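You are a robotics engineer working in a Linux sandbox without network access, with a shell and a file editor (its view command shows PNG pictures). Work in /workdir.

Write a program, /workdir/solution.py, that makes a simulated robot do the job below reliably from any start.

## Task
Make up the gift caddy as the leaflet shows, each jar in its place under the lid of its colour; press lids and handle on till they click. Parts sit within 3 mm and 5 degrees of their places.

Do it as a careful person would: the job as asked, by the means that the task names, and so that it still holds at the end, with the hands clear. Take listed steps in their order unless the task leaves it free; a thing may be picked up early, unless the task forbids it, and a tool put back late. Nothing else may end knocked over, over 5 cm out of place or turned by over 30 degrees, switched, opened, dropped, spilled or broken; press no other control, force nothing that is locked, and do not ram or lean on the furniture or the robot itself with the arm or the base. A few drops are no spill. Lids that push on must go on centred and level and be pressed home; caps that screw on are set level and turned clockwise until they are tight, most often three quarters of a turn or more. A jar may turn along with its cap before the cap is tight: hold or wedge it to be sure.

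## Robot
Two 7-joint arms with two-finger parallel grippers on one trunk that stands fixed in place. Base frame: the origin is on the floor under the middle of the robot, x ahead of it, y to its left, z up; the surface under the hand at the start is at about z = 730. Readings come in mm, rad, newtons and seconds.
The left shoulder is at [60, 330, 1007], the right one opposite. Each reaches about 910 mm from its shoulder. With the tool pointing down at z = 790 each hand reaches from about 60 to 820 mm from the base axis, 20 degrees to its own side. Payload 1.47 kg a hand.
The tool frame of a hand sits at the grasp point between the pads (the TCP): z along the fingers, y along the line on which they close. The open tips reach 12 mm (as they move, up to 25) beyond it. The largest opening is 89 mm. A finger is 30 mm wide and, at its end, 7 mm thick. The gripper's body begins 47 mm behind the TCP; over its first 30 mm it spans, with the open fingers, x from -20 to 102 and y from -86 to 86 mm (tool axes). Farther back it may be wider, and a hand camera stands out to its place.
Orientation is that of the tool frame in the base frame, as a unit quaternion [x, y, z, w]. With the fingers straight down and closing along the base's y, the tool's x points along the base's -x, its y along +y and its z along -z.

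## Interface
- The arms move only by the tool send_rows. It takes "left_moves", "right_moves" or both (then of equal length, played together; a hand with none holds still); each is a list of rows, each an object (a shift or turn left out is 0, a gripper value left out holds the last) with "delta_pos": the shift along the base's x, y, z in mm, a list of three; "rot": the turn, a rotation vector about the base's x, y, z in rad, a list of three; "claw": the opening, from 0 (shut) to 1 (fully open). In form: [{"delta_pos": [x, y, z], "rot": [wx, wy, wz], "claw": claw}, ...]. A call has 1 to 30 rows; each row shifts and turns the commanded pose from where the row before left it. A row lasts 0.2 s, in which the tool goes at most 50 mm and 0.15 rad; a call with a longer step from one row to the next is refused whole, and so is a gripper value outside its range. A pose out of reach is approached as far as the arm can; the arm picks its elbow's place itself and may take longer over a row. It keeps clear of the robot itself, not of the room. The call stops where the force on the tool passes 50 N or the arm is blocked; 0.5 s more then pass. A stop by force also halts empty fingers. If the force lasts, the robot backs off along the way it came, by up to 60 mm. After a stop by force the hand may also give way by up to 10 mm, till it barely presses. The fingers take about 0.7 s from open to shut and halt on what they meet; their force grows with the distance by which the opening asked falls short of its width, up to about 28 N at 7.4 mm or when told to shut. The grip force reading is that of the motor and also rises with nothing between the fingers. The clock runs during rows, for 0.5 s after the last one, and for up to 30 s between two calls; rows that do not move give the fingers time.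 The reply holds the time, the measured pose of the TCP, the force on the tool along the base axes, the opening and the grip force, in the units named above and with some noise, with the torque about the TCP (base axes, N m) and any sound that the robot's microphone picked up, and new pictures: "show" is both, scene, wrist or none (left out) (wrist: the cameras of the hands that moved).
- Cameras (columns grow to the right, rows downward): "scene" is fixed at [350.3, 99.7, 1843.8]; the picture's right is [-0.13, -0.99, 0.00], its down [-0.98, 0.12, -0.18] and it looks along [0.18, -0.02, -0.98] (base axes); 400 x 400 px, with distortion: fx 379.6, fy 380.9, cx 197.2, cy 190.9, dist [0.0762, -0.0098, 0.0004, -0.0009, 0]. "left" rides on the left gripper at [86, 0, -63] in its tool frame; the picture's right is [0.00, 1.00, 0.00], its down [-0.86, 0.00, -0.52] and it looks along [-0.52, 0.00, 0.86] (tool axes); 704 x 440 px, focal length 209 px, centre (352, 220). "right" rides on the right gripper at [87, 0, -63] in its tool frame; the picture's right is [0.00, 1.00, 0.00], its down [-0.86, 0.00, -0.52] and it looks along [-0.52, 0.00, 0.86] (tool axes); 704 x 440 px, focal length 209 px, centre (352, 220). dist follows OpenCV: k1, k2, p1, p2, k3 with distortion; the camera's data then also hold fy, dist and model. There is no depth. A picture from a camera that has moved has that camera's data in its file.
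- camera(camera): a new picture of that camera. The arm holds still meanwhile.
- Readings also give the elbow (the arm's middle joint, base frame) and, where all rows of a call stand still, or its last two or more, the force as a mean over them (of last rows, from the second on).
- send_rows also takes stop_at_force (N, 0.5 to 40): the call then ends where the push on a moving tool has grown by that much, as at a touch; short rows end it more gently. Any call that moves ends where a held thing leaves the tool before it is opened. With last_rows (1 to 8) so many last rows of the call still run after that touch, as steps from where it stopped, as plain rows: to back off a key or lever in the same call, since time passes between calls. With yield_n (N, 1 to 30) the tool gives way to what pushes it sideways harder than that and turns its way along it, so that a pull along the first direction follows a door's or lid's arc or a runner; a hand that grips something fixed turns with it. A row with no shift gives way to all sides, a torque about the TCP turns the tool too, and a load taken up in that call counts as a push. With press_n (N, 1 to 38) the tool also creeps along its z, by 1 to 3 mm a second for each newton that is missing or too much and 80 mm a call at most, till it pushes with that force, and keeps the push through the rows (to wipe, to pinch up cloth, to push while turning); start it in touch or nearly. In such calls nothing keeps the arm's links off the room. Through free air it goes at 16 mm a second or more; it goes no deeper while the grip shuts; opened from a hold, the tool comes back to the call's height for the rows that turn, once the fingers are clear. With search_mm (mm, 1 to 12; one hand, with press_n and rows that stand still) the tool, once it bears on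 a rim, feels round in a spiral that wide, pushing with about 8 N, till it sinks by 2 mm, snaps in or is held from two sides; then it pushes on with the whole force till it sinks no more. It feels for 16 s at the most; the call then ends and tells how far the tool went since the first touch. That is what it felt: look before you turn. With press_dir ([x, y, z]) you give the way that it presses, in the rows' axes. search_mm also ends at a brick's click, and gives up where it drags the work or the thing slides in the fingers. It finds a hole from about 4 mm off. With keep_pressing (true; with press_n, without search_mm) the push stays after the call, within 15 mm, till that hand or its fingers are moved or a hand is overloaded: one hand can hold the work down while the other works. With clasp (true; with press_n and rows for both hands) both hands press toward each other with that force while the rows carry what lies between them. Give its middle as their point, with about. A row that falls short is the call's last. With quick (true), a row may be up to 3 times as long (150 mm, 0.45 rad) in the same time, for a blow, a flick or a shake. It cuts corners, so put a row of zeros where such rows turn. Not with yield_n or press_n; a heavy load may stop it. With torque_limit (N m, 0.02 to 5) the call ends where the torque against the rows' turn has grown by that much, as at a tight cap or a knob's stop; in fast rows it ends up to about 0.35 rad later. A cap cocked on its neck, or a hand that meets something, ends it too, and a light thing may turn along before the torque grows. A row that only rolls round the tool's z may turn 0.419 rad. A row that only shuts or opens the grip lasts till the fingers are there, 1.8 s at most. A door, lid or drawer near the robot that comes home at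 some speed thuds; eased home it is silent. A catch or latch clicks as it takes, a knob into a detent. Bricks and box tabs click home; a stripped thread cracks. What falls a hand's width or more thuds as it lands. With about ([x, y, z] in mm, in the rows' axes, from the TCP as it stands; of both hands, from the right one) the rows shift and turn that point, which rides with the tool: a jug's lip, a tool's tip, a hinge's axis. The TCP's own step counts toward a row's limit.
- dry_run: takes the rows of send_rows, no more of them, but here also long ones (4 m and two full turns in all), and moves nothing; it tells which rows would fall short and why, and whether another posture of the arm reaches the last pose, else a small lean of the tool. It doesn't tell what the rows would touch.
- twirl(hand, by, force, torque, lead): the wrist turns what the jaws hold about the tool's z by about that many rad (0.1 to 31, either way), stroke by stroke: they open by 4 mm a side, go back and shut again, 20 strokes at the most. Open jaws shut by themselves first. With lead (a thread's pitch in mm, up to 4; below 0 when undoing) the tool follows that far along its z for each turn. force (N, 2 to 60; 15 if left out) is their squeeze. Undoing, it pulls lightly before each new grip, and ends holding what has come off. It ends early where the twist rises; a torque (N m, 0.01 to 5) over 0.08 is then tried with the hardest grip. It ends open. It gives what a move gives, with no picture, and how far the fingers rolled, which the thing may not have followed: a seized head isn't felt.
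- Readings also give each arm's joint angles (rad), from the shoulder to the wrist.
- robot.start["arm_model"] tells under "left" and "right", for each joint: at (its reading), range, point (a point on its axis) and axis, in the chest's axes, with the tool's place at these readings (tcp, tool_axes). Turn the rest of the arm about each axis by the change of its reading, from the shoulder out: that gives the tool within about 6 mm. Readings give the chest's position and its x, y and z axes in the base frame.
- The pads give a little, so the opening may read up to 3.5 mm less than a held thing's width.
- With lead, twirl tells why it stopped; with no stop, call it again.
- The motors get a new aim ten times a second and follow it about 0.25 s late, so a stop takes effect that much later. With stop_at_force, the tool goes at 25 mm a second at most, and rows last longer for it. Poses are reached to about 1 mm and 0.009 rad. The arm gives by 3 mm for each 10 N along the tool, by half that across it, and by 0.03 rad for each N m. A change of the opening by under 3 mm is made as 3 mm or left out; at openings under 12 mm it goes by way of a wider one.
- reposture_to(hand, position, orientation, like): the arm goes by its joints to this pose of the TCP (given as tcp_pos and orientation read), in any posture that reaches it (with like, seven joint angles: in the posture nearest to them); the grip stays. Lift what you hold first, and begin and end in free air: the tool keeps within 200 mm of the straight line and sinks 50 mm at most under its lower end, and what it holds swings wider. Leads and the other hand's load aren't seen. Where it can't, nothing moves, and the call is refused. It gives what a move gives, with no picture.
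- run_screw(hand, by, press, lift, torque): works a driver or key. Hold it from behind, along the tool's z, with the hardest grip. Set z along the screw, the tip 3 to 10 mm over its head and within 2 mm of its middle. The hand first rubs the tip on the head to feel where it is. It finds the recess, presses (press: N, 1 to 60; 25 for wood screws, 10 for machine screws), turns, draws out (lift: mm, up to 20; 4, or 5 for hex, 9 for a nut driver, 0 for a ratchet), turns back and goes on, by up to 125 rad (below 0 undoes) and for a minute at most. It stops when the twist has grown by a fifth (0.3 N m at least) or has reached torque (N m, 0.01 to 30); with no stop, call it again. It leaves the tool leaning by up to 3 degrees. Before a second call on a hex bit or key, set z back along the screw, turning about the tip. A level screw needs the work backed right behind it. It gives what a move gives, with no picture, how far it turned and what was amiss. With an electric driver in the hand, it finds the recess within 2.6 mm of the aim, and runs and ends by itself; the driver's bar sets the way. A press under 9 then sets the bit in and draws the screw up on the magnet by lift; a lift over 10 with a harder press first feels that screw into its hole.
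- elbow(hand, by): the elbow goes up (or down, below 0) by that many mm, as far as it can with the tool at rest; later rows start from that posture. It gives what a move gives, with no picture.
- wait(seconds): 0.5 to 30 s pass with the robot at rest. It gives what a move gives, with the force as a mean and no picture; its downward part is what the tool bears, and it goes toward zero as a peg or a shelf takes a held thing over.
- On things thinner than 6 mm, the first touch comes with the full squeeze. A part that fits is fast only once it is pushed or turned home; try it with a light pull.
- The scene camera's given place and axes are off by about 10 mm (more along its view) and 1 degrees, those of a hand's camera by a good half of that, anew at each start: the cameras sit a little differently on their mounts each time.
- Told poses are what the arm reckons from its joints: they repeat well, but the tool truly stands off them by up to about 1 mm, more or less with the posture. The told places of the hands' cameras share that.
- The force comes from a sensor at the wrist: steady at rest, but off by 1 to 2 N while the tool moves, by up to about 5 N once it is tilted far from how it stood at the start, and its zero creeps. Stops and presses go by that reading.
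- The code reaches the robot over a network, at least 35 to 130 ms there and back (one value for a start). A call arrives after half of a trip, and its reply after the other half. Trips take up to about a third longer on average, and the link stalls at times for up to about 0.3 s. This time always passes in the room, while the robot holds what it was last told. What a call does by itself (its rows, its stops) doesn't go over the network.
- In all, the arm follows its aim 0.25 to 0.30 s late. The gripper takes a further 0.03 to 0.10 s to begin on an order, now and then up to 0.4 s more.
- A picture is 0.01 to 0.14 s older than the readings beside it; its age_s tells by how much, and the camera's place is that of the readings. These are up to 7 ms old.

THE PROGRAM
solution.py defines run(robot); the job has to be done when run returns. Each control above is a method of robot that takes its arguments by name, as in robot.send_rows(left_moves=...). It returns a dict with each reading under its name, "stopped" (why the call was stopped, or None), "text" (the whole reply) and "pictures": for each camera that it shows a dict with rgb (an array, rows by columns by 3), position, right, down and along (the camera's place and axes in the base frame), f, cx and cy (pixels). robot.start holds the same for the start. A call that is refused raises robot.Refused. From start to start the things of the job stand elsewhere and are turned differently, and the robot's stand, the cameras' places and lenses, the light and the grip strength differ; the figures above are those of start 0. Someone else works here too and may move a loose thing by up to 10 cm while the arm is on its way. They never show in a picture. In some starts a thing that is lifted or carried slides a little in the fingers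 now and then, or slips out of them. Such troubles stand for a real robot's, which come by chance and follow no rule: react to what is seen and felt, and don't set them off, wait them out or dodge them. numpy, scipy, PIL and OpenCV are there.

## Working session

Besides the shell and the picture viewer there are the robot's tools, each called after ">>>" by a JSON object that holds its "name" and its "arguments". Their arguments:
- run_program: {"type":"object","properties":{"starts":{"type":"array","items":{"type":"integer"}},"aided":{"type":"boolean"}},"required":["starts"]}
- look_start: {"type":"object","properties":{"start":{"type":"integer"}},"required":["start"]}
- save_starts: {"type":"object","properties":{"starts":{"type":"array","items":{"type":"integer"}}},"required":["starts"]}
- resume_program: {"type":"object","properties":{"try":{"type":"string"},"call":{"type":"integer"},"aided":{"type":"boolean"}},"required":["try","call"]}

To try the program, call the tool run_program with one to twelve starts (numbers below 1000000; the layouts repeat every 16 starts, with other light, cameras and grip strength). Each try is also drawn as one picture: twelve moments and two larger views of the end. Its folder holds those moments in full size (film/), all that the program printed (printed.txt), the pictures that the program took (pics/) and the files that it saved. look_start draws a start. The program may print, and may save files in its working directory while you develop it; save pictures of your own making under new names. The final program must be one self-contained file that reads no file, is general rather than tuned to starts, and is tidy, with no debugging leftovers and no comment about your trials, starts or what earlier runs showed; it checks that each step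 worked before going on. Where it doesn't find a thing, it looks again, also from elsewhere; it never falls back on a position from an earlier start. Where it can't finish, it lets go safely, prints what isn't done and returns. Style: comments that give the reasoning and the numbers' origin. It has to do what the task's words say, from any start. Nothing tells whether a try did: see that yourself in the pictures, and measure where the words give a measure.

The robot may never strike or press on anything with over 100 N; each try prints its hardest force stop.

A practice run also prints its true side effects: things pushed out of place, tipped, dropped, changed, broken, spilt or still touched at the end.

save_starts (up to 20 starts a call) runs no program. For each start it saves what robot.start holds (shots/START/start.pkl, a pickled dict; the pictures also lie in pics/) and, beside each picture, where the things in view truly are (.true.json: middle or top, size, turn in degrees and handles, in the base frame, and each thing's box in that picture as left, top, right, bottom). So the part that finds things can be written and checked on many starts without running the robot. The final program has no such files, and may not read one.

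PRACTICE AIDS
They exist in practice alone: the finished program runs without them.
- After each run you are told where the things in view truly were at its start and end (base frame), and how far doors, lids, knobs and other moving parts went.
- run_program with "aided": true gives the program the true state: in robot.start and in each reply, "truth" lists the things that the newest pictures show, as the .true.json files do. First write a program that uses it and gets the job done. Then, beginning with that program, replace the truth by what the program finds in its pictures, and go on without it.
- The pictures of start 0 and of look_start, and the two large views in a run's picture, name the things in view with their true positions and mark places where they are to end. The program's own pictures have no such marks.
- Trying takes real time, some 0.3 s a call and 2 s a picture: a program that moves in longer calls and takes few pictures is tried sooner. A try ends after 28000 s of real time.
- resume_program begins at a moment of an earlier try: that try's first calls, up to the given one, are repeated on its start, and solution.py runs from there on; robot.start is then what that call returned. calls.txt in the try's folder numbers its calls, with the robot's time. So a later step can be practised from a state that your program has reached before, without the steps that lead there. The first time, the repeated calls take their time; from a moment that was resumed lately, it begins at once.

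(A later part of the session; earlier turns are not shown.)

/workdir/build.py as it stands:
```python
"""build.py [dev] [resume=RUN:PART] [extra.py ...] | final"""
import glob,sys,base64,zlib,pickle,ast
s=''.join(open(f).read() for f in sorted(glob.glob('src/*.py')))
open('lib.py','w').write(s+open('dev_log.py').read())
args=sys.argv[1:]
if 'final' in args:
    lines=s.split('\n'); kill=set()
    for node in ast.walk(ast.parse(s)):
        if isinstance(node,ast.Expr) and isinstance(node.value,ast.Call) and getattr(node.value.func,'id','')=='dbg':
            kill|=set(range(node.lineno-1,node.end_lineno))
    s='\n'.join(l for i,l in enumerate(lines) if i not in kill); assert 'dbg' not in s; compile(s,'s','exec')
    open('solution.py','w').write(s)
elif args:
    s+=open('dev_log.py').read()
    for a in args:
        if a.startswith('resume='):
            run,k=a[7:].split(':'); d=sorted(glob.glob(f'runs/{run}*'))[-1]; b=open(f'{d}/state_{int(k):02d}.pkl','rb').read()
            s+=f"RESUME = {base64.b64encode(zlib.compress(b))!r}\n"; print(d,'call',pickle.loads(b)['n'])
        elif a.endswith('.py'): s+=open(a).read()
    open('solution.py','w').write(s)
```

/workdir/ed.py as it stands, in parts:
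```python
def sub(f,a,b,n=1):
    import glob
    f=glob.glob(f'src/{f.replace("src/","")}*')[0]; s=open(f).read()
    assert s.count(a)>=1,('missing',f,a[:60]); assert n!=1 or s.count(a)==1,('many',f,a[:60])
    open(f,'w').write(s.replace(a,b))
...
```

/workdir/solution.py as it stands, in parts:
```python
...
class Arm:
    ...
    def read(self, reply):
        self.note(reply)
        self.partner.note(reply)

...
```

```bash
cd /workdir && sed -n 1900,2200p solution.py
```

```text
        """Sets a loose thing down on a bare spot that suits; tells whether there was a way."""
        stays_put = thing.kind.is_round or thing.kind.lies is not None
        grips = [thing.kind, thing.kind.spare] * (stays_put and not thing.parent)
        for grip, goal in itertools.product(filter(None, grips), self.free_spots(thing, thing.kind.rests, 10)):
            choice = self.choose(thing, thing.pose, [goal], kind=grip)
            if choice and suits(choice.goal):
                self.take(thing, choice)
                self.set_down(choice.arm, [choice.goal])
                return True
        return False

    def strokes(self, thing, gain):
        """The directions (degrees) in which a drag would give a thing that much more room, or bring it
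        in from afar; the best first, each with the points on the thing where it may begin."""
        points, others = carry(thing.pose, thing.kind.shape.skin[:, :3]), self.solids(thing) + self.ground[:1]

        def merit(shift):
            gaps = np.min([solid.distance(points + shift) for solid in others], axis=0)
            return gaps.clip(max=30).mean() + 3 * min(0, gaps.min()) - 0.3 * max(0, (points + shift)[:, 0].mean() - 700)

        along = thing.pose[:3, 2 if thing in self.jars else 0]
        yaws = np.degrees(np.arctan2(along[1], along[0])) + np.arange(0, 360, 20)
        merits = {yaw: np.mean([merit(far * spin(UP, yaw) @ X) for far in np.linspace(DRAG / 5, DRAG, 5)]) - merit(0)
                  for yaw in yaws if all(abs(wrapped(yaw - other)) > 30 for other in thing.futile)}
        middle = carry(thing.pose, thing.kind.paint[:, :3].mean(axis=0))
        for yaw, aside in itertools.product(sorted(merits, key=merits.get, reverse=True)[:5], (0, 12, -12)):
            # A jar rolls half as far as the tips go, so they begin a little behind its top.
            above = middle + spin(UP, yaw) @ (-10, aside, 50)
            depth = 100 * min(solid.entry(above, [above - 100 * UP])[0] for solid in thing.solids())
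            if depth < 100 and merits[yaw] > gain:
                yield yaw, above - depth * UP

    def drag(self, thing, gain):
        """Presses the shut fingertips on a thing that lies, and draws it some way over the table.
        Tells whether there was a way with such a gain."""
        if thing.parent or thing.kind is JARS or not thing.colour:
            return False
        for (yaw, spot), lean, arm in itertools.product(self.strokes(thing, gain), (0, 15, 30, 45, 58, 68), self.arms):
            shift, obstacles = DRAG * spin(UP, yaw) @ X, self.obstacles(arm, thing, other_rests=True)
            starts = [fingertips_on(spot, tool_axes(yaw + turn, lean)) for turn in range(0, 360, 30)]
            for _, T in easiest(arm, starts, pose(), 0, obstacles, 7):
                if all(easiest(arm, [shifted(T, share * shift)], pose(), 0, obstacles, 1) for share in (0.5, 1)):
                    was, thing.lost = thing.pose, True
                    self.retire(arm.partner)
                    arm.grip(0)
                    self.travel(arm, self.way_to(arm, backed(T, RISE), [T, shifted(T, shift)]))
                    if not arm.move(raised(T, 10), raised(T, -22), step=5, guard=3):
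                        arm.wipe(shift)
                    arm.move(backed(arm.pose, RISE), step=15)
                    thing.put(shifted(was, shift))
                    self.find_again(thing)
                    thing.futile = thing.futile + [yaw] if steps_between(was, thing.pose, 12) == 1 else []
                    return True
        return False

    def make_room(self, thing):
        """Does what it can to give the fingers room at a thing, and tells whether it could. A short
        divider may go in before its twin; the nearest jar or lid can go to a bare spot."""
        skin = carry(thing.pose, thing.kind.shape.skin)
        loose = [part for part in self.parts if part is not thing and not part.parent]
        gaps = {part: clearance(skin, part.solids(), 90) for part in loose}
        near = sorted((part for part in gaps if gaps[part] < 90), key=gaps.get)
        for part in near:
            if part.kind is thing.upright_kind is SHORT and gaps[part] < 40 and self.to_place(part, part.pose):
                self.install(part)
                return True
        moves = (self.move_aside(part, lambda T: clearance(skin, part.kind.shape.at(T), 100) == 100) for part in near)
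        return self.drag(thing, 3) or any(moves) or self.drag(thing, -1)

    def take_by(self, thing, method, failure):
        """Takes a thing by the choice that the method gives for its pose. Where there is none, the
        thing is first set down where there is one, or else its neighbours are taken away."""
        for _ in range(16):
            choice = method(thing.pose)
            if choice:
                self.take(thing, choice)
                return choice
            if thing.parent in self.arms or not (self.move_aside(thing, method) or self.make_room(thing)):
                break
        raise Impasse(failure)

    def set_upright(self, thing):
        """Takes up a thing that has fallen over. A jar or lid is set on a bare spot, turned as far as
        one grip can turn it. Anything else stays in the hand: pinched by its top if that still
        leans on something, or else as it lies, for the other hand to take it over."""
        failure = f"no hand can set the {thing.name} upright"
        if thing.kind.righted:
            choice = self.take_by(
                thing, lambda start: self.choose(thing, start, self.free_spots(thing, thing.kind.righted, 3)), failure)
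            return self.set_down(choice.arm, [choice.goal])
        givers = [arm for arm in self.arms if self.to_place(thing, MEETINGS[0], [arm.partner])]

        def choices(start):
            if tilt_of(start) < 66:
                yield self.to_place(thing, start)
            for arm in givers:
                # The longer end has to point to the other hand.
                grasps = [grasp for grasp in thing.kind.grasps if grasp[0, 3] * arm.sign > 0]
                yield self.choose(thing, start, MEETINGS, [arm], dataclasses.replace(thing.kind, grasps=grasps))

        self.take_by(thing, lambda start: next(filter(None, choices(start)), None), failure)

    def offer(self, thing):
        """Holds a thing upright in mid-air so that the other hand can take it, and has that one look."""
        giver, grasp = thing.parent, inverse(thing.local)
        self.retire(giver.partner)
        for _, goal in easiest(giver, MEETINGS, grasp, thing.kind.width, self.obstacles(giver), 12):
            way = self.way_to(giver, goal @ grasp)
            if way:
                self.travel(giver, way)
                if self.to_place(thing, thing.pose):
                    break
        self.refit(thing, [self.look(giver)] + self.watch(giver.partner, thing), TUMBLING)

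    def to_place(self, thing, start, arms=None):
        return self.choose(thing, start, [self.seat_of(thing)], arms, thing.upright_kind)

    def fetch(self, thing):
        """Takes a thing so that it can go to its place."""
        for _ in range(6):
            held, upright = thing.parent in self.arms, thing.kind is thing.upright_kind
            if held and upright:
                return
            if held:
                self.offer(thing)
            if held or upright:
                failure = f"no hand can take the {thing.name} to its place"
                self.take_by(thing, functools.partial(self.to_place, thing), failure)
            else:
                self.set_upright(thing)
        raise Trouble(f"the {thing.name} doesn't stay upright")

    def set_down(self, arm, spots):
        """Puts the load on the table, at the easiest of some spots."""
        thing = arm.load
        spot = self.hover(arm, spots, 30)
        if self.lower(arm, spot) > SLIDE:
            self.fixtures.append(cylinder(30, 0, SLIDE).placed(standing(*thing.pose[:2, 3], TABLE)))
            raise Trouble(f"something is in the way of the {thing.name}")
        self.let_go(arm, None)
        thing.lay(pose((*thing.pose[:2, 3], spot[2, 3]), spot[:3, :3]))
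        thing.lost = not self.refit(thing, [self.look(arm)], dict(x=8, y=8, yaw=3))
        if thing.lost:
            self.find_again(thing)

    def take(self, thing, choice):
        arm, kind, grasp, turn, giver = choice.arm, choice.kind, choice.grasp, choice.turn, choice.arm.partner
        if not giver.load:
            self.retire(giver)
        arm.grip(kind.gaps[0])
        T = thing.pose @ turn @ grasp
        approach = functools.partial(self.way_to, arm, backed(T, RISE), [T], choice.joints)
        way = approach(styles=[True])
        if not way:
            self.retire(arm)
        self.travel(arm, way or approach())
        spans = dict(x=8, y=8) if kind.is_round else dict(x=8, y=6, yaw=2)
        if not self.refit(thing, [self.look(arm)], spans) and not giver.load:
            thing.lost = True
            raise Trouble(f"the {thing.name} has been moved")
        T, above = thing.pose @ turn @ grasp, arm.pose
        arrived = arm.move(backed(T, RISE - 5), backed(T, -kind.sink), step=5, guard=4) or (arm.pose - T)[2, 3] < 2
        if arrived:
            arm.grip(0)
        if not arrived or abs(arm.opening - kind.width) > min(3.5, kind.width / 2):
            arm.grip(kind.gaps[0])
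            arm.move(above)
            # After a second mishap it may well not be where the last picture suggested.
            thing.lost, arm.mishaps = arm.mishaps > 0 and not giver.load, arm.mishaps + 1
            raise Trouble(f"the fingers missed the {thing.name}")
        # The pads centre it between them and square it up; along them it stays where it stood.
        slip = (inverse(arm.pose) @ T)[:3, 3] * (1, 0, 1)
        thing.origin, given_gap = thing.origin if giver.load else thing.pose, thing.kind.gaps[1]
        thing.parent, thing.local, thing.kind = arm, pose(slip) @ inverse(grasp), kind
        arm.load, arm.clicked, arm.mishaps = thing, False, 0
        if giver.load:
            # It draws back along its fingers till they are clear, and then level.
            giver.load, clear = None, giver.pose @ pose(-20 * UP)
            giver.grip(given_gap)
            giver.move(clear, shifted(clear, -70 * unit(clear[:3, 2] * (1, 1, 0))), step=15)
            self.retire(giver)
        elif not kind.is_round and not arm.move(backed(arm.pose, 15), step=5, guard=20):
            self.check_hold(arm)
            self.let_go(arm, None)
            raise Trouble(f"the {thing.name} sticks in its stand")

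    def let_go(self, arm, parent):
        thing = arm.load
        thing.put(thing.pose, parent)
        arm.load = None
        arm.grip(thing.kind.gaps[1])
        arm.move(backed(arm.pose, RISE), step=15)

    def hover(self, arm, goals, height, back=0):
        """Brings the load to that height above the easiest of some goals and, if wished, a little
        back so that it hides less. Gives that goal, turned as it suits the arm."""
        thing, obstacles = arm.load, self.obstacles(arm)
        grasp, kind = inverse(thing.local), thing.kind
        # Tips that have sunk to the table in taking it will meet the table first again.
        poses = [raised(goal, kind.sink) @ turn for goal in goals for turn in kind.turns]
        puts = easiest(arm, poses, grasp, kind.gaps[1], obstacles, 24, spare=0)
        for _, T in sorted(puts, key=lambda put: put[0] + np.linalg.norm(turn_between(thing.pose, put[1])) / 2):
            above = drawn_in(arm, shifted(T, height * UP - back * T[:3, 0]) @ grasp)
            way = clearance(carry(above, arm.skin()), obstacles) > 0 and self.way_to(arm, above, [T @ grasp])
            if way:
                self.travel(arm, way)
                return raised(T, -kind.sink)
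        if arm.partner.load or arm.partner.is_resting():
            raise Trouble(f"the {thing.name} can't be brought to its place")
        # The other hand has come to look, and may be in the way.
        self.retire(arm.partner)
        return self.hover(arm, goals, height, back)

    def bring(self, arm, clear_of, back=0):
        """Brings the load over its place, clear of things of that height, and looks. Gives the turn
        in which it is to go in, and the views."""
        seat = self.seat_of(arm.load)
        return inverse(seat) @ self.hover(arm, [seat], TABLE + clear_of + HOVER - seat[2, 3], back), self.sight(arm)

    def in_hand(self, arm, views):
        """The load's pose as the views show it, and whether it has slid between the pads. That
        counts only where it fits the pictures clearly better than the grasp as it was made, and
        leaves some of the load between them."""
        thing, is_round = arm.load, arm.load.kind.is_round
        pads = arm.pose @ pose((0, 0, tip_length(thing.kind.width) - 8))
        kept = self.fitted(thing, views, dict(x=3, z=4, pitch=3), pads)
        guesses = [raised(thing.pose, -by) for by in np.linspace(0, SLIDE, 3)]
        if arm.mishaps and not is_round:
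            # What has caught on something may also have been pushed along or turned.
            guesses += [pads @ pose(x * X, spin(Y, pitch)) @ inverse(pads) @ thing.pose
                        for x, pitch in itertools.product((-12, 0, 12), repeat=2)]
        fits = (self.fitted(thing, views, dict(x=7, z=7, pitch=7), pads, T) for T in guesses)
        between = carry(arm.pose, pad_points(thing.kind.width))
        held = [(T, support) for T, support in fits if clearance(between, thing.kind.shape.at(T)) <= 0]
        slid = max(held, key=lambda pair: pair[1], default=kept)
        has_slid = slid[1] > max(kept[1] + (0.12 if is_round else 0.04), 0.6 * SURE)
        return (slid if has_slid else kept)[0], has_slid

    def sight(self, arm):
        """Looks where the caddy is now and how the load sits in the fingers. Gives the views.

        The hand's own camera sees a flat part edge-on and tells depth to only 3 mm. So the other
        hand comes to look from the side, but for a jar or lid that has had no mishap and shows no slide."""
        thing, views = arm.load, [self.look(arm)]
        doubted = arm.mishaps or not thing.kind.is_round
        if doubted or self.in_hand(arm, views)[1]:
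            views += self.watch(arm.partner, thing)
            T, has_slid = self.in_hand(arm, views)
            thing.put(T if has_slid or doubted else thing.pose, arm)
        if thing is self.handle:
            self.refit(thing, views, dict(x=1, y=1, z=1, roll=0.5, pitch=0.5, yaw=0.5))
        known, spans = self.caddy.pose, dict(x=8, y=8, yaw=3)
        if not self.refit(self.caddy, views, spans):
            # Either it has been moved, or the light is poor.
            self.find_again(self.caddy)
            if steps_between(known, self.caddy.pose, 10) > 1:
                raise Trouble("the caddy has been moved")
            self.caddy.put(self.fitted(self.caddy, views, spans)[0])
        return views

    def confirm(self, part, hands, spans):
        """Checks that a part sits in the caddy as it was meant to; in doubt also from another side.
        The pictures tell its height to about 3 mm."""
        meant, views = part.local, [self.look(hand) for hand in hands]
        for aside in (None, -30 * hands[0].sign):
            part.local = meant
            if aside:
                views += self.tour(hands[0], [outlooks(hands[0], part.pose[:3, 3], aside)])
            self.refit(self.caddy, views, dict(x=5, y=5, yaw=2))
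            for _, T in self.at_pocket(views) if part is self.card else ():
                part.put(T, self.caddy)
            seen = self.refit(part, views, spans)
            if seen and carry(part.local - meant, part.kind.shape.skin)[:, 2].max() < 5:
                return
        part.lost = not seen
        raise Trouble(f"the {part.name} doesn't sit right")

    def lower(self, arm, goal, guard=4):
        """Moves the load to a pose, gently, and tells how far above it the load has stopped."""
        thing = arm.load
        arm.move(raised(goal, -1.5) @ inverse(thing.local), step=3, guard=guard)
        self.check_hold(arm)
        return (thing.pose - goal)[2, 3]

    def line_up(self, arm, goal, *heights):
        thing = arm.load
        arm.move(*[raised(goal, height) @ inverse(thing.local) for height in heights], step=5, guard=4)
        self.check_hold(arm)

    def feel_in(self, arm, seat, offsets, height, enough):
        """Lowers the load from some height toward its seat and, as long as it lands on a rim, again at
        each of some offsets. Tells whether it has come down to within enough mm."""
        for goal in [seat] + [seat @ offset for offset in offsets]:
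            self.line_up(arm, goal, height)
            if arm.stopped:
                break
            if self.lower(arm, goal) < enough:
                return True
            self.line_up(arm, goal, height)
        return False
```

```bash
cd /workdir && sed -n 2200,2450p solution.py
```

```text
    # ------------------------------------------------------------ the steps

    def seat_of(self, thing):
        """The pose in which the hand lets a thing go at its place."""
        T = raised(self.caddy.pose @ thing.seat, CARD_FALL * (thing is self.card))
        return pose(T[:3, 3]) if thing.upright_kind.is_round else T

    def is_seated(self, part):
        """Whether a flat part stands in its slot, or a jar anywhere in its cell."""
        kind, seat = part.upright_kind, self.caddy.pose @ part.seat
        corners = list(itertools.product((-kind.half, kind.half), [0], (0, 40)))
        miss = min(np.linalg.norm(carry(part.pose - seat @ turn, corners), axis=1).max() for turn in kind.turns)
        return miss < (12 if kind is JARS else 5) and kind not in (LIDS, HANDLES)

    def turn_caddy(self, home):
        """Takes the caddy and sets it down near its home, facing the robot as nearly as one
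        hand can manage. The handle goes in most easily with the caddy at -8 degrees."""
        caddy = self.caddy
        left = abs(wrapped(yaw_of(caddy.pose) + 8))
        stages = 0, -16, 8, -24, 16, 24, -156, 156, -164, 164
        yaws = [-8] + [yaw for yaw in stages if abs(wrapped(yaw + 8)) < left - 5]
        for yaw, shift in itertools.product(yaws, itertools.product((-15, -30, 0), (0, 15, -15, 30))):
            goal = standing(*(home + shift), TABLE, yaw)
            clear = clearance(carry(goal, CADDY.skin), self.solids(caddy) + self.ground[:1]) > 10
            choice = clear and self.choose(caddy, caddy.pose, [goal])
            if choice:
                self.take(caddy, choice)
                return self.set_down(choice.arm, [goal])
        raise Trouble("no hand can turn the caddy")

    def face_caddy(self):
        """Sets the empty caddy anew if its pocket faces away, where no hand could slot the card in,
        or if the handle, which takes the longest reach, could not be brought to it with a little to
        spare. So far out an arm barely spans half a turn, so it may go by stages."""
        home = self.caddy.pose[:2, 3]
        for _ in range(3):
            nudged = self.caddy.pose @ standing(4, 0, 0, 2)
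            if abs(yaw_of(nudged)) < 30 and self.choose(self.handle, self.handle.pose, [nudged @ self.handle.seat]):
                return
            self.persist(self.turn_caddy, home)

    def put_jar(self, arm, jar):
        turn, _ = self.bring(arm, FLOOR + JAR_HEIGHT)
        seat = self.seat_of(jar) @ turn
        self.line_up(arm, seat, (jar.pose - seat)[2, 3] - 3, 8)
        if arm.stopped or self.lower(arm, seat) > 8:
            raise Trouble(f"the {jar.name} doesn't go into its cell")
        self.let_go(arm, self.caddy)
        jar.put(pose((*jar.pose[:2, 3], TABLE + FLOOR)), self.caddy)
        self.confirm(jar, [arm], dict(x=8, y=8))

    def put_lid(self, arm, lid):
        jar = self.jars[self.lids.index(lid)]
        turn, views = self.bring(arm, LIDS_TOP, back=60)
        self.refit(jar, views, dict(x=8, y=8))
        home = pose(jar.pose[:3, 3] + LID_HOME * UP) @ turn
        self.line_up(arm, home, (lid.pose - home)[2, 3] - 2)
        # A lid that has slid over the neck stops 2 mm short of home, one on the neck's rim 10 mm. It has
        # 2 mm of play; a blurred picture may be off by up to 4 mm, mostly along the view.
        offsets = [pose(spin(UP, yaw) @ (2.7, 0, 0)) for yaw in (180, 120, -120, 60, -60, 0)]
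        if arm.stopped or not self.feel_in(arm, home, offsets, 16, 6.5):
            raise Trouble(f"the {lid.name} caught on the jar's rim")
        clicked, grip = arm.press(22, 7), arm.pose
        self.let_go(arm, self.caddy)
        lid.put(pose((*lid.pose[:2, 3], home[2, 3])), self.caddy)
        if not clicked:
            self.push_home(arm, lid, LID_HEIGHT)
        self.centre(arm, lid, grip)
        jar.put(raised(lid.pose, -LID_HOME), self.caddy)

    def centre(self, arm, lid, grip):
        """A jar has 7 mm of play in its cell, so it is shifted by its closed lid till it stands in
        the middle. Lid and caddy are measured in one picture, and the hand returns to the very
        pose that it gripped in; that way the camera's own errors drop out."""
        for tries_left in range(3, -1, -1):
            arm.move(raised(grip, RISE))
            left_at, views = lid.pose, [self.look(arm)]
            # The lid has just gone on, so the caddy is there, however faintly it shows from so near.
            seen = self.refit(self.caddy, views, dict(x=5, y=5, yaw=2), 5) and self.refit(lid, views, dict(x=9, y=9))
            miss, sprung = ((T - lid.pose)[:3, 3] * (1, 1, 0) for T in (self.seat_of(lid), left_at))
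            if not seen or np.linalg.norm(miss) < 1.3 or not tries_left:
                break
            if np.linalg.norm(sprung) > 3:
                grip = shifted(grip, -sprung)
            if arm.move(raised(grip, RISE - 10), grip, step=5, guard=4):
                arm.grip(0)
                grip = shifted(arm.pose, miss)
                arm.move(raised(arm.pose, 4), raised(grip, 4), grip, step=3, guard=12)
                lid.put(shifted(lid.pose, miss), self.caddy)
                grip = arm.pose
                arm.grip(LIDS.gaps[1])
        if np.linalg.norm(miss) > 3:
            print(f"The {lid.name} stands {np.linalg.norm(miss):.0f} mm off its place.")

    def put_flat(self, arm, part):
        """Slots in a divider or the card. Each is only 2 or 3 mm shorter than its slot, so one
        corner goes in first, a little inside; that end is then laid against the slot's end, drawn
        back by the play, and the other end let down. The card also slides down the caddy's wall."""
        is_card = part is self.card
        mouth, play = (POCKET_TOP - POCKET_FLOOR - CARD_FALL, 1.5) if is_card else (RIM - FLOOR, 1.0)
        turn, _ = self.bring(arm, LIDS_TOP if is_card else RIM)
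        seat, end = self.seat_of(part) @ turn, -np.sign(part.local[0, 0])
        slope = np.degrees(5.5 / part.kind.half)    # 11 mm between the two corners

        def at(along, height, tipped=1, across=2 * is_card):
            tip = swung(Y, end * slope * tipped, end * part.kind.half * X)
            return seat @ pose((end * along, across, height)) @ tip @ inverse(part.local)

        clear = (part.pose - seat)[2, 3] - 3
        entered = arm.move(at(-2.5, clear, 1, -5 * is_card), at(-2.5, mouth + 6, 1, -5 * is_card), step=5, guard=4)
        entered = entered and arm.move(at(-2.5, mouth + 5), at(-2.5, mouth - 7), step=2, guard=6)
        if entered:
            arm.move(at(play + 1.5, mouth - 7), step=2, guard=6)
            seat = shifted(seat, seat[:3, 0] * end * 1.5)
            arm.move(at(0, mouth - 7), at(0, mouth - 7, 0), step=2, guard=6)
        # The fingers go no less deep if the card seems to have slid in them, lest it be let go above its pocket.
        slid = is_card * max(0, (inverse(part.local) - CARDS.grasps[0])[2, 3])
        if not entered or self.lower(arm, raised(seat, -slid), guard=8) > 5:
            raise Trouble(f"the {part.name} doesn't go into its slot")
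        self.let_go(arm, self.caddy)
        part.local = part.seat @ turn
        self.confirm(part, [arm, arm.partner], SLOTTED)
        part.local = part.seat @ turn

    def nudge_card(self):
        """Pushes the foot of a card that stands on the pocket against the caddy, so that it drops in;
        a grip at its top would tip it off. The shut fingers pass 4 mm above the pocket."""
        card = self.card
        seat, level = self.caddy.pose @ card.seat, POCKET_TOP - POCKET_FLOOR + 4
        for arm, lean in itertools.product(self.lookouts(seat[:3, 3]), (0, 8)):
            before, against = (seat @ pose((y - PAD_WIDTH / 2) * Y) @ pinch(0, level, 90, lean, 0) for y in (-15, 2))
            if easiest(arm, [before], pose(), 0, self.obstacles(arm, other_rests=True), 1):
                self.retire(arm.partner)
                arm.grip(0)
                self.travel(arm, self.way_to(arm, backed(before, RISE), [before, against]))
                arm.move(before, against, step=3, guard=4)
                arm.move(before, backed(before, RISE), step=15)
                card.local, card.parent = card.seat, self.caddy
                return self.confirm(card, [arm], SLOTTED)
        raise Impasse("the card stands on its pocket")

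    def put_handle(self, arm, handle):
        turn, _ = self.bring(arm, SOCKET_TOP)
        seat = self.seat_of(handle) @ turn
        self.line_up(arm, seat, (handle.pose - seat)[2, 3] - 3)
        # The sockets leave each leg 1 mm of play; 0.6 degrees shift a leg about as far as the other offsets.
        steps = (1.4, 0, 0, 0), (0, 1.4, 0, 0), (0, 0, 0, 0.6)
        offsets = [standing(*np.multiply(sign, step)) for step in steps for sign in (1, -1)]
        if not self.feel_in(arm, seat, offsets, SOCKET_TOP - HANDLE_HOME + 6, 8):
            raise Trouble("the handle doesn't go into its sockets")
        clicked = arm.press(22, 5)
        self.let_go(arm, self.caddy)
        handle.put(seat, self.caddy)
        if not clicked:
            self.push_home(arm, handle, BAR + 8)

    def push_home(self, arm, thing, top):
        """Presses on the middle of a thing's top with the shut fingertips, for a catch that takes
        more than the pads' friction passes on."""
        for lean in (0, 6, 12):
            touch = fingertips_on(carry(thing.pose, top * UP), arm.pose[:3, :3] @ spin(Y, lean))
            if arm.reaches(raised(touch, 15)):
                break
        arm.grip(0)
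        arm.move(raised(touch, 15), raised(touch, -4), step=3, guard=4)
        clicked = arm.press(38, 8)
        arm.move(raised(touch, RISE - 20))
        arm.grip(thing.kind.gaps[1])
        if not clicked:
            raise Trouble(f"the {thing.name} didn't click")

    def install(self, part):
        put = (self.put_jar if part in self.jars else self.put_lid if part in self.lids
               else self.put_handle if part is self.handle else self.put_flat)
        if not part.parent and self.is_seated(part):
            # It was out of sight for a while, or has fallen into its place.
            part.put(pose((*part.pose[:2, 3], TABLE + part.seat[2, 3]), part.pose[:3, :3]), self.caddy)
        elif part is self.card and np.linalg.norm((part.pose - self.caddy.pose @ part.seat @ PERCHED)[:3, 3]) < 8:
            self.nudge_card()
        else:
            self.fetch(part)
            put(part.parent, part)
        part.done = True

    def regroup(self, keep):
        """Gets ready for another try. A jar or lid is set down, to be gripped anew, unless it is the
        one to keep and has failed only once in this grip; a divider, which won't stay standing, after
        three failures. Then all that has gone astray is looked for."""
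        for arm in self.arms:
            thing = arm.load
            if thing:
                self.check_hold(arm)
            if (thing in self.jars + self.lids and (thing not in keep or thing.kind.righted or arm.mishaps > 1)
                    or thing in self.dividers and arm.mishaps > 2):
                rests = thing.kind.righted if thing.kind.righted and arm.mishaps < 2 else thing.kind.rests
                self.set_down(arm, self.free_spots(thing, rests, 4))
        for thing in [self.caddy] + self.parts:
            if thing.lost:
                self.find_again(thing)

    def persist(self, step, *how):
        """Tries a step up to ten times."""
        for tries_left in range(9, -1, -1):
            try:
                self.regroup(how)
                return step(*how)
            except Trouble as trouble:
                if not tries_left or isinstance(trouble, Impasse):
                    raise
                print(f"Trying again: {trouble}.")
                for arm in self.arms:
                    if arm.load:
                        arm.mishaps += 1
                        arm.move(raised(arm.pose, 25), step=10, guard=10)

    def stand_down(self):
        """Puts what a hand still holds back where it came from, or else on a bare spot, or at worst on
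        whatever is right under it. Then takes both hands away."""
        for arm in self.arms:
            thing = arm.load
            for spots in ([thing.origin], self.free_spots(thing, thing.kind.rests, 10), []) if thing else ():
                with contextlib.suppress(Trouble, self.robot.Refused):
                    if arm.load:
                        below = raised(thing.pose, TABLE - carry(thing.pose, thing.kind.shape.skin)[:, 2].min())
                        self.lower(arm, self.hover(arm, spots, 25) if spots else below)
                        self.let_go(arm, None)
            with contextlib.suppress(Trouble, self.robot.Refused):
                self.retire(arm)

    def run(self):
        try:
            self.survey()
            self.face_caddy()
            for part in self.parts:
                if not part.done:
                    self.persist(self.install, part)
        except Exception as trouble:
            # Whatever has gone wrong, the hands still have to let go safely.
            print(f"Stopped: {trouble}. Not in place: {', '.join(part.name for part in self.parts if not part.done)}.")
        self.stand_down()


def run(robot):
    Job(robot).run()
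```

```bash
cd /workdir && cat > tmp/unused.py <<'E'
import ast,re,collections
s=open('solution.py').read(); t=ast.parse(s)
loads=collections.Counter()
for n in ast.walk(t):
    if isinstance(n,ast.Name) and isinstance(n.ctx,ast.Load): loads[n.id]+=1
    if isinstance(n,ast.Attribute) and isinstance(n.ctx,ast.Load): loads[n.attr]+=1
for n in ast.walk(t):
    if isinstance(n,(ast.FunctionDef,ast.ClassDef)) and not loads[n.name] and not n.name.startswith('__'): print('def',n.name,n.lineno)
    if isinstance(n,ast.Name) and isinstance(n.ctx,ast.Store) and not loads[n.id] and n.id!='_': print('name',n.id,n.lineno)
    if isinstance(n,ast.Attribute) and isinstance(n.ctx,ast.Store) and not loads[n.attr]: print('attr',n.attr,n.lineno)
    if isinstance(n,(ast.Import,ast.ImportFrom)):
        for a in n.names:
            if not loads[(a.asname or a.name)]: print('import',a.name)
    if isinstance(n,ast.FunctionDef):
        used={m.id for m in ast.walk(n) if isinstance(m,ast.Name) and isinstance(m.ctx,ast.Load)}
        for a in n.args.args:
            if a.arg not in used and a.arg!='self': print('arg',n.name,a.arg,n.lineno)
        for m in ast.walk(n):
            if isinstance(m,ast.Name) and isinstance(m.ctx,ast.Store) and m.id not in used and m.id!='_': print('local',n.name,m.id,m.lineno)
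# defaults never overridden
calls=collections.defaultdict(list)
for n in ast.walk(t):
    if isinstance(n,ast.Call):
        f=getattr(n.func,'id',None) or getattr(n.func,'attr',None); calls[f].append(n)
for n in ast.walk(t):
    if isinstance(n,ast.FunctionDef) and n.args.defaults and n.name in calls:
        args=[a.arg for a in n.args.args if a.arg!='self']; k=len(args)-len(n.args.defaults)
        for i,a in list(enumerate(args))[k:]:
            if not any(len(c.args)>i or any(isinstance(x,ast.Starred) for x in c.args) or any(w.arg in (a,None) for w in c.keywords) for c in calls[n.name]): print('default only',n.name,a,n.lineno)
E
python tmp/unused.py; grep -n -i "trial\|start [0-9]\|earlier\|\bruns\?\b\|tried\|observed\|practice" solution.py; cat ed.py; grep -n "printed\|trials" src/*.py
```

```text
default only plate printed 346
default only bow bend 408
default only bow wire 408
default only way_to like 1726
340:# run along their x. The caddy's x points away from its card pocket. Sizes are measured on the parts.
607:    # Steps of about 0.8 pixels, but no more than some 10000 trials in all.
610:    trials = np.array(list(itertools.product(*[np.linspace(-s, s, 2 * n + 1) for s, n in zip(spans, counts)])))
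613:    columns = np.rint(trials @ slopes[thin].T / PROFILE_STEP).astype(int) + scores.shape[1] // 2
616:    return trials[np.argmax(total - 0.01 * ((trials / spans) ** 2).sum(axis=1))]
1586:DRAG = 50.0     # a stroke of the fingertips; after a longer one they would run off a rolling jar
1853:        can't be. In a tight spot a round thing is also tried from the sides between the usual ones."""
2430:    def run(self):
2443:def run(robot):
2444:    Job(robot).run()
def sub(f,a,b,n=1):
    import glob
    f=glob.glob(f'src/{f.replace("src/","")}*')[0]; s=open(f).read()
    assert s.count(a)>=1,('missing',f,a[:60]); assert n!=1 or s.count(a)==1,('many',f,a[:60])
    open(f,'w').write(s.replace(a,b))
def between(f,a,b,new):
    import glob
    f=glob.glob(f'src/{f.replace("src/","")}*')[0]; s=open(f).read(); i=s.index(a); j=s.index(b,i) if b else len(s)
    open(f,'w').write(s[:i]+new+s[j:])
src/35_kit.py:11:def plate(length, thick, height, notches=(), from_top=True, printed=()):
src/35_kit.py:21:    return Shape([box((-a, a), (-b, b), (0, height))], edges + list(printed))
src/35_kit.py:37:CARD = plate(70, 3, 68)                         # printed on its -y face
src/50_vision.py:115:    # Steps of about 0.8 pixels, but no more than some 10000 trials in all.
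src/50_vision.py:118:    trials = np.array(list(itertools.product(*[np.linspace(-s, s, 2 * n + 1) for s, n in zip(spans, counts)])))
src/50_vision.py:121:    columns = np.rint(trials @ slopes[thin].T / PROFILE_STEP).astype(int) + scores.shape[1] // 2
src/50_vision.py:124:    return trials[np.argmax(total - 0.01 * ((trials / spans) ** 2).sum(axis=1))]
```

```bash
cd /workdir && cat > tmp/e7.py <<'E'
from ed import *
sub('35',", from_top=True, printed=()):",", from_top=True):")
sub('35',"edges + list(printed))","edges)")
sub('50',"trials","changes",n=0)
E
PYTHONPATH=.:$PYTHONPATH python tmp/e7.py && python build.py final && awk 'length>120' solution.py; diff old/solution_053.py solution.py; python -c "import solution; print('imports')"; grep -n "open(\|np.load\|imread\|imwrite\|pickle" solution.py
```

```text
346c346
< def plate(length, thick, height, notches=(), from_top=True, printed=()):
---
> def plate(length, thick, height, notches=(), from_top=True):
356c356
<     return Shape([box((-a, a), (-b, b), (0, height))], edges + list(printed))
---
>     return Shape([box((-a, a), (-b, b), (0, height))], edges)
607c607
<     # Steps of about 0.8 pixels, but no more than some 10000 trials in all.
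---
>     # Steps of about 0.8 pixels, but no more than some 10000 changes in all.
610c610
<     trials = np.array(list(itertools.product(*[np.linspace(-s, s, 2 * n + 1) for s, n in zip(spans, counts)])))
---
>     changes = np.array(list(itertools.product(*[np.linspace(-s, s, 2 * n + 1) for s, n in zip(spans, counts)])))
613c613
<     columns = np.rint(trials @ slopes[thin].T / PROFILE_STEP).astype(int) + scores.shape[1] // 2
---
>     columns = np.rint(changes @ slopes[thin].T / PROFILE_STEP).astype(int) + scores.shape[1] // 2
616c616
<     return trials[np.argmax(total - 0.01 * ((trials / spans) ** 2).sum(axis=1))]
---
>     return changes[np.argmax(total - 0.01 * ((changes / spans) ** 2).sum(axis=1))]
imports
```

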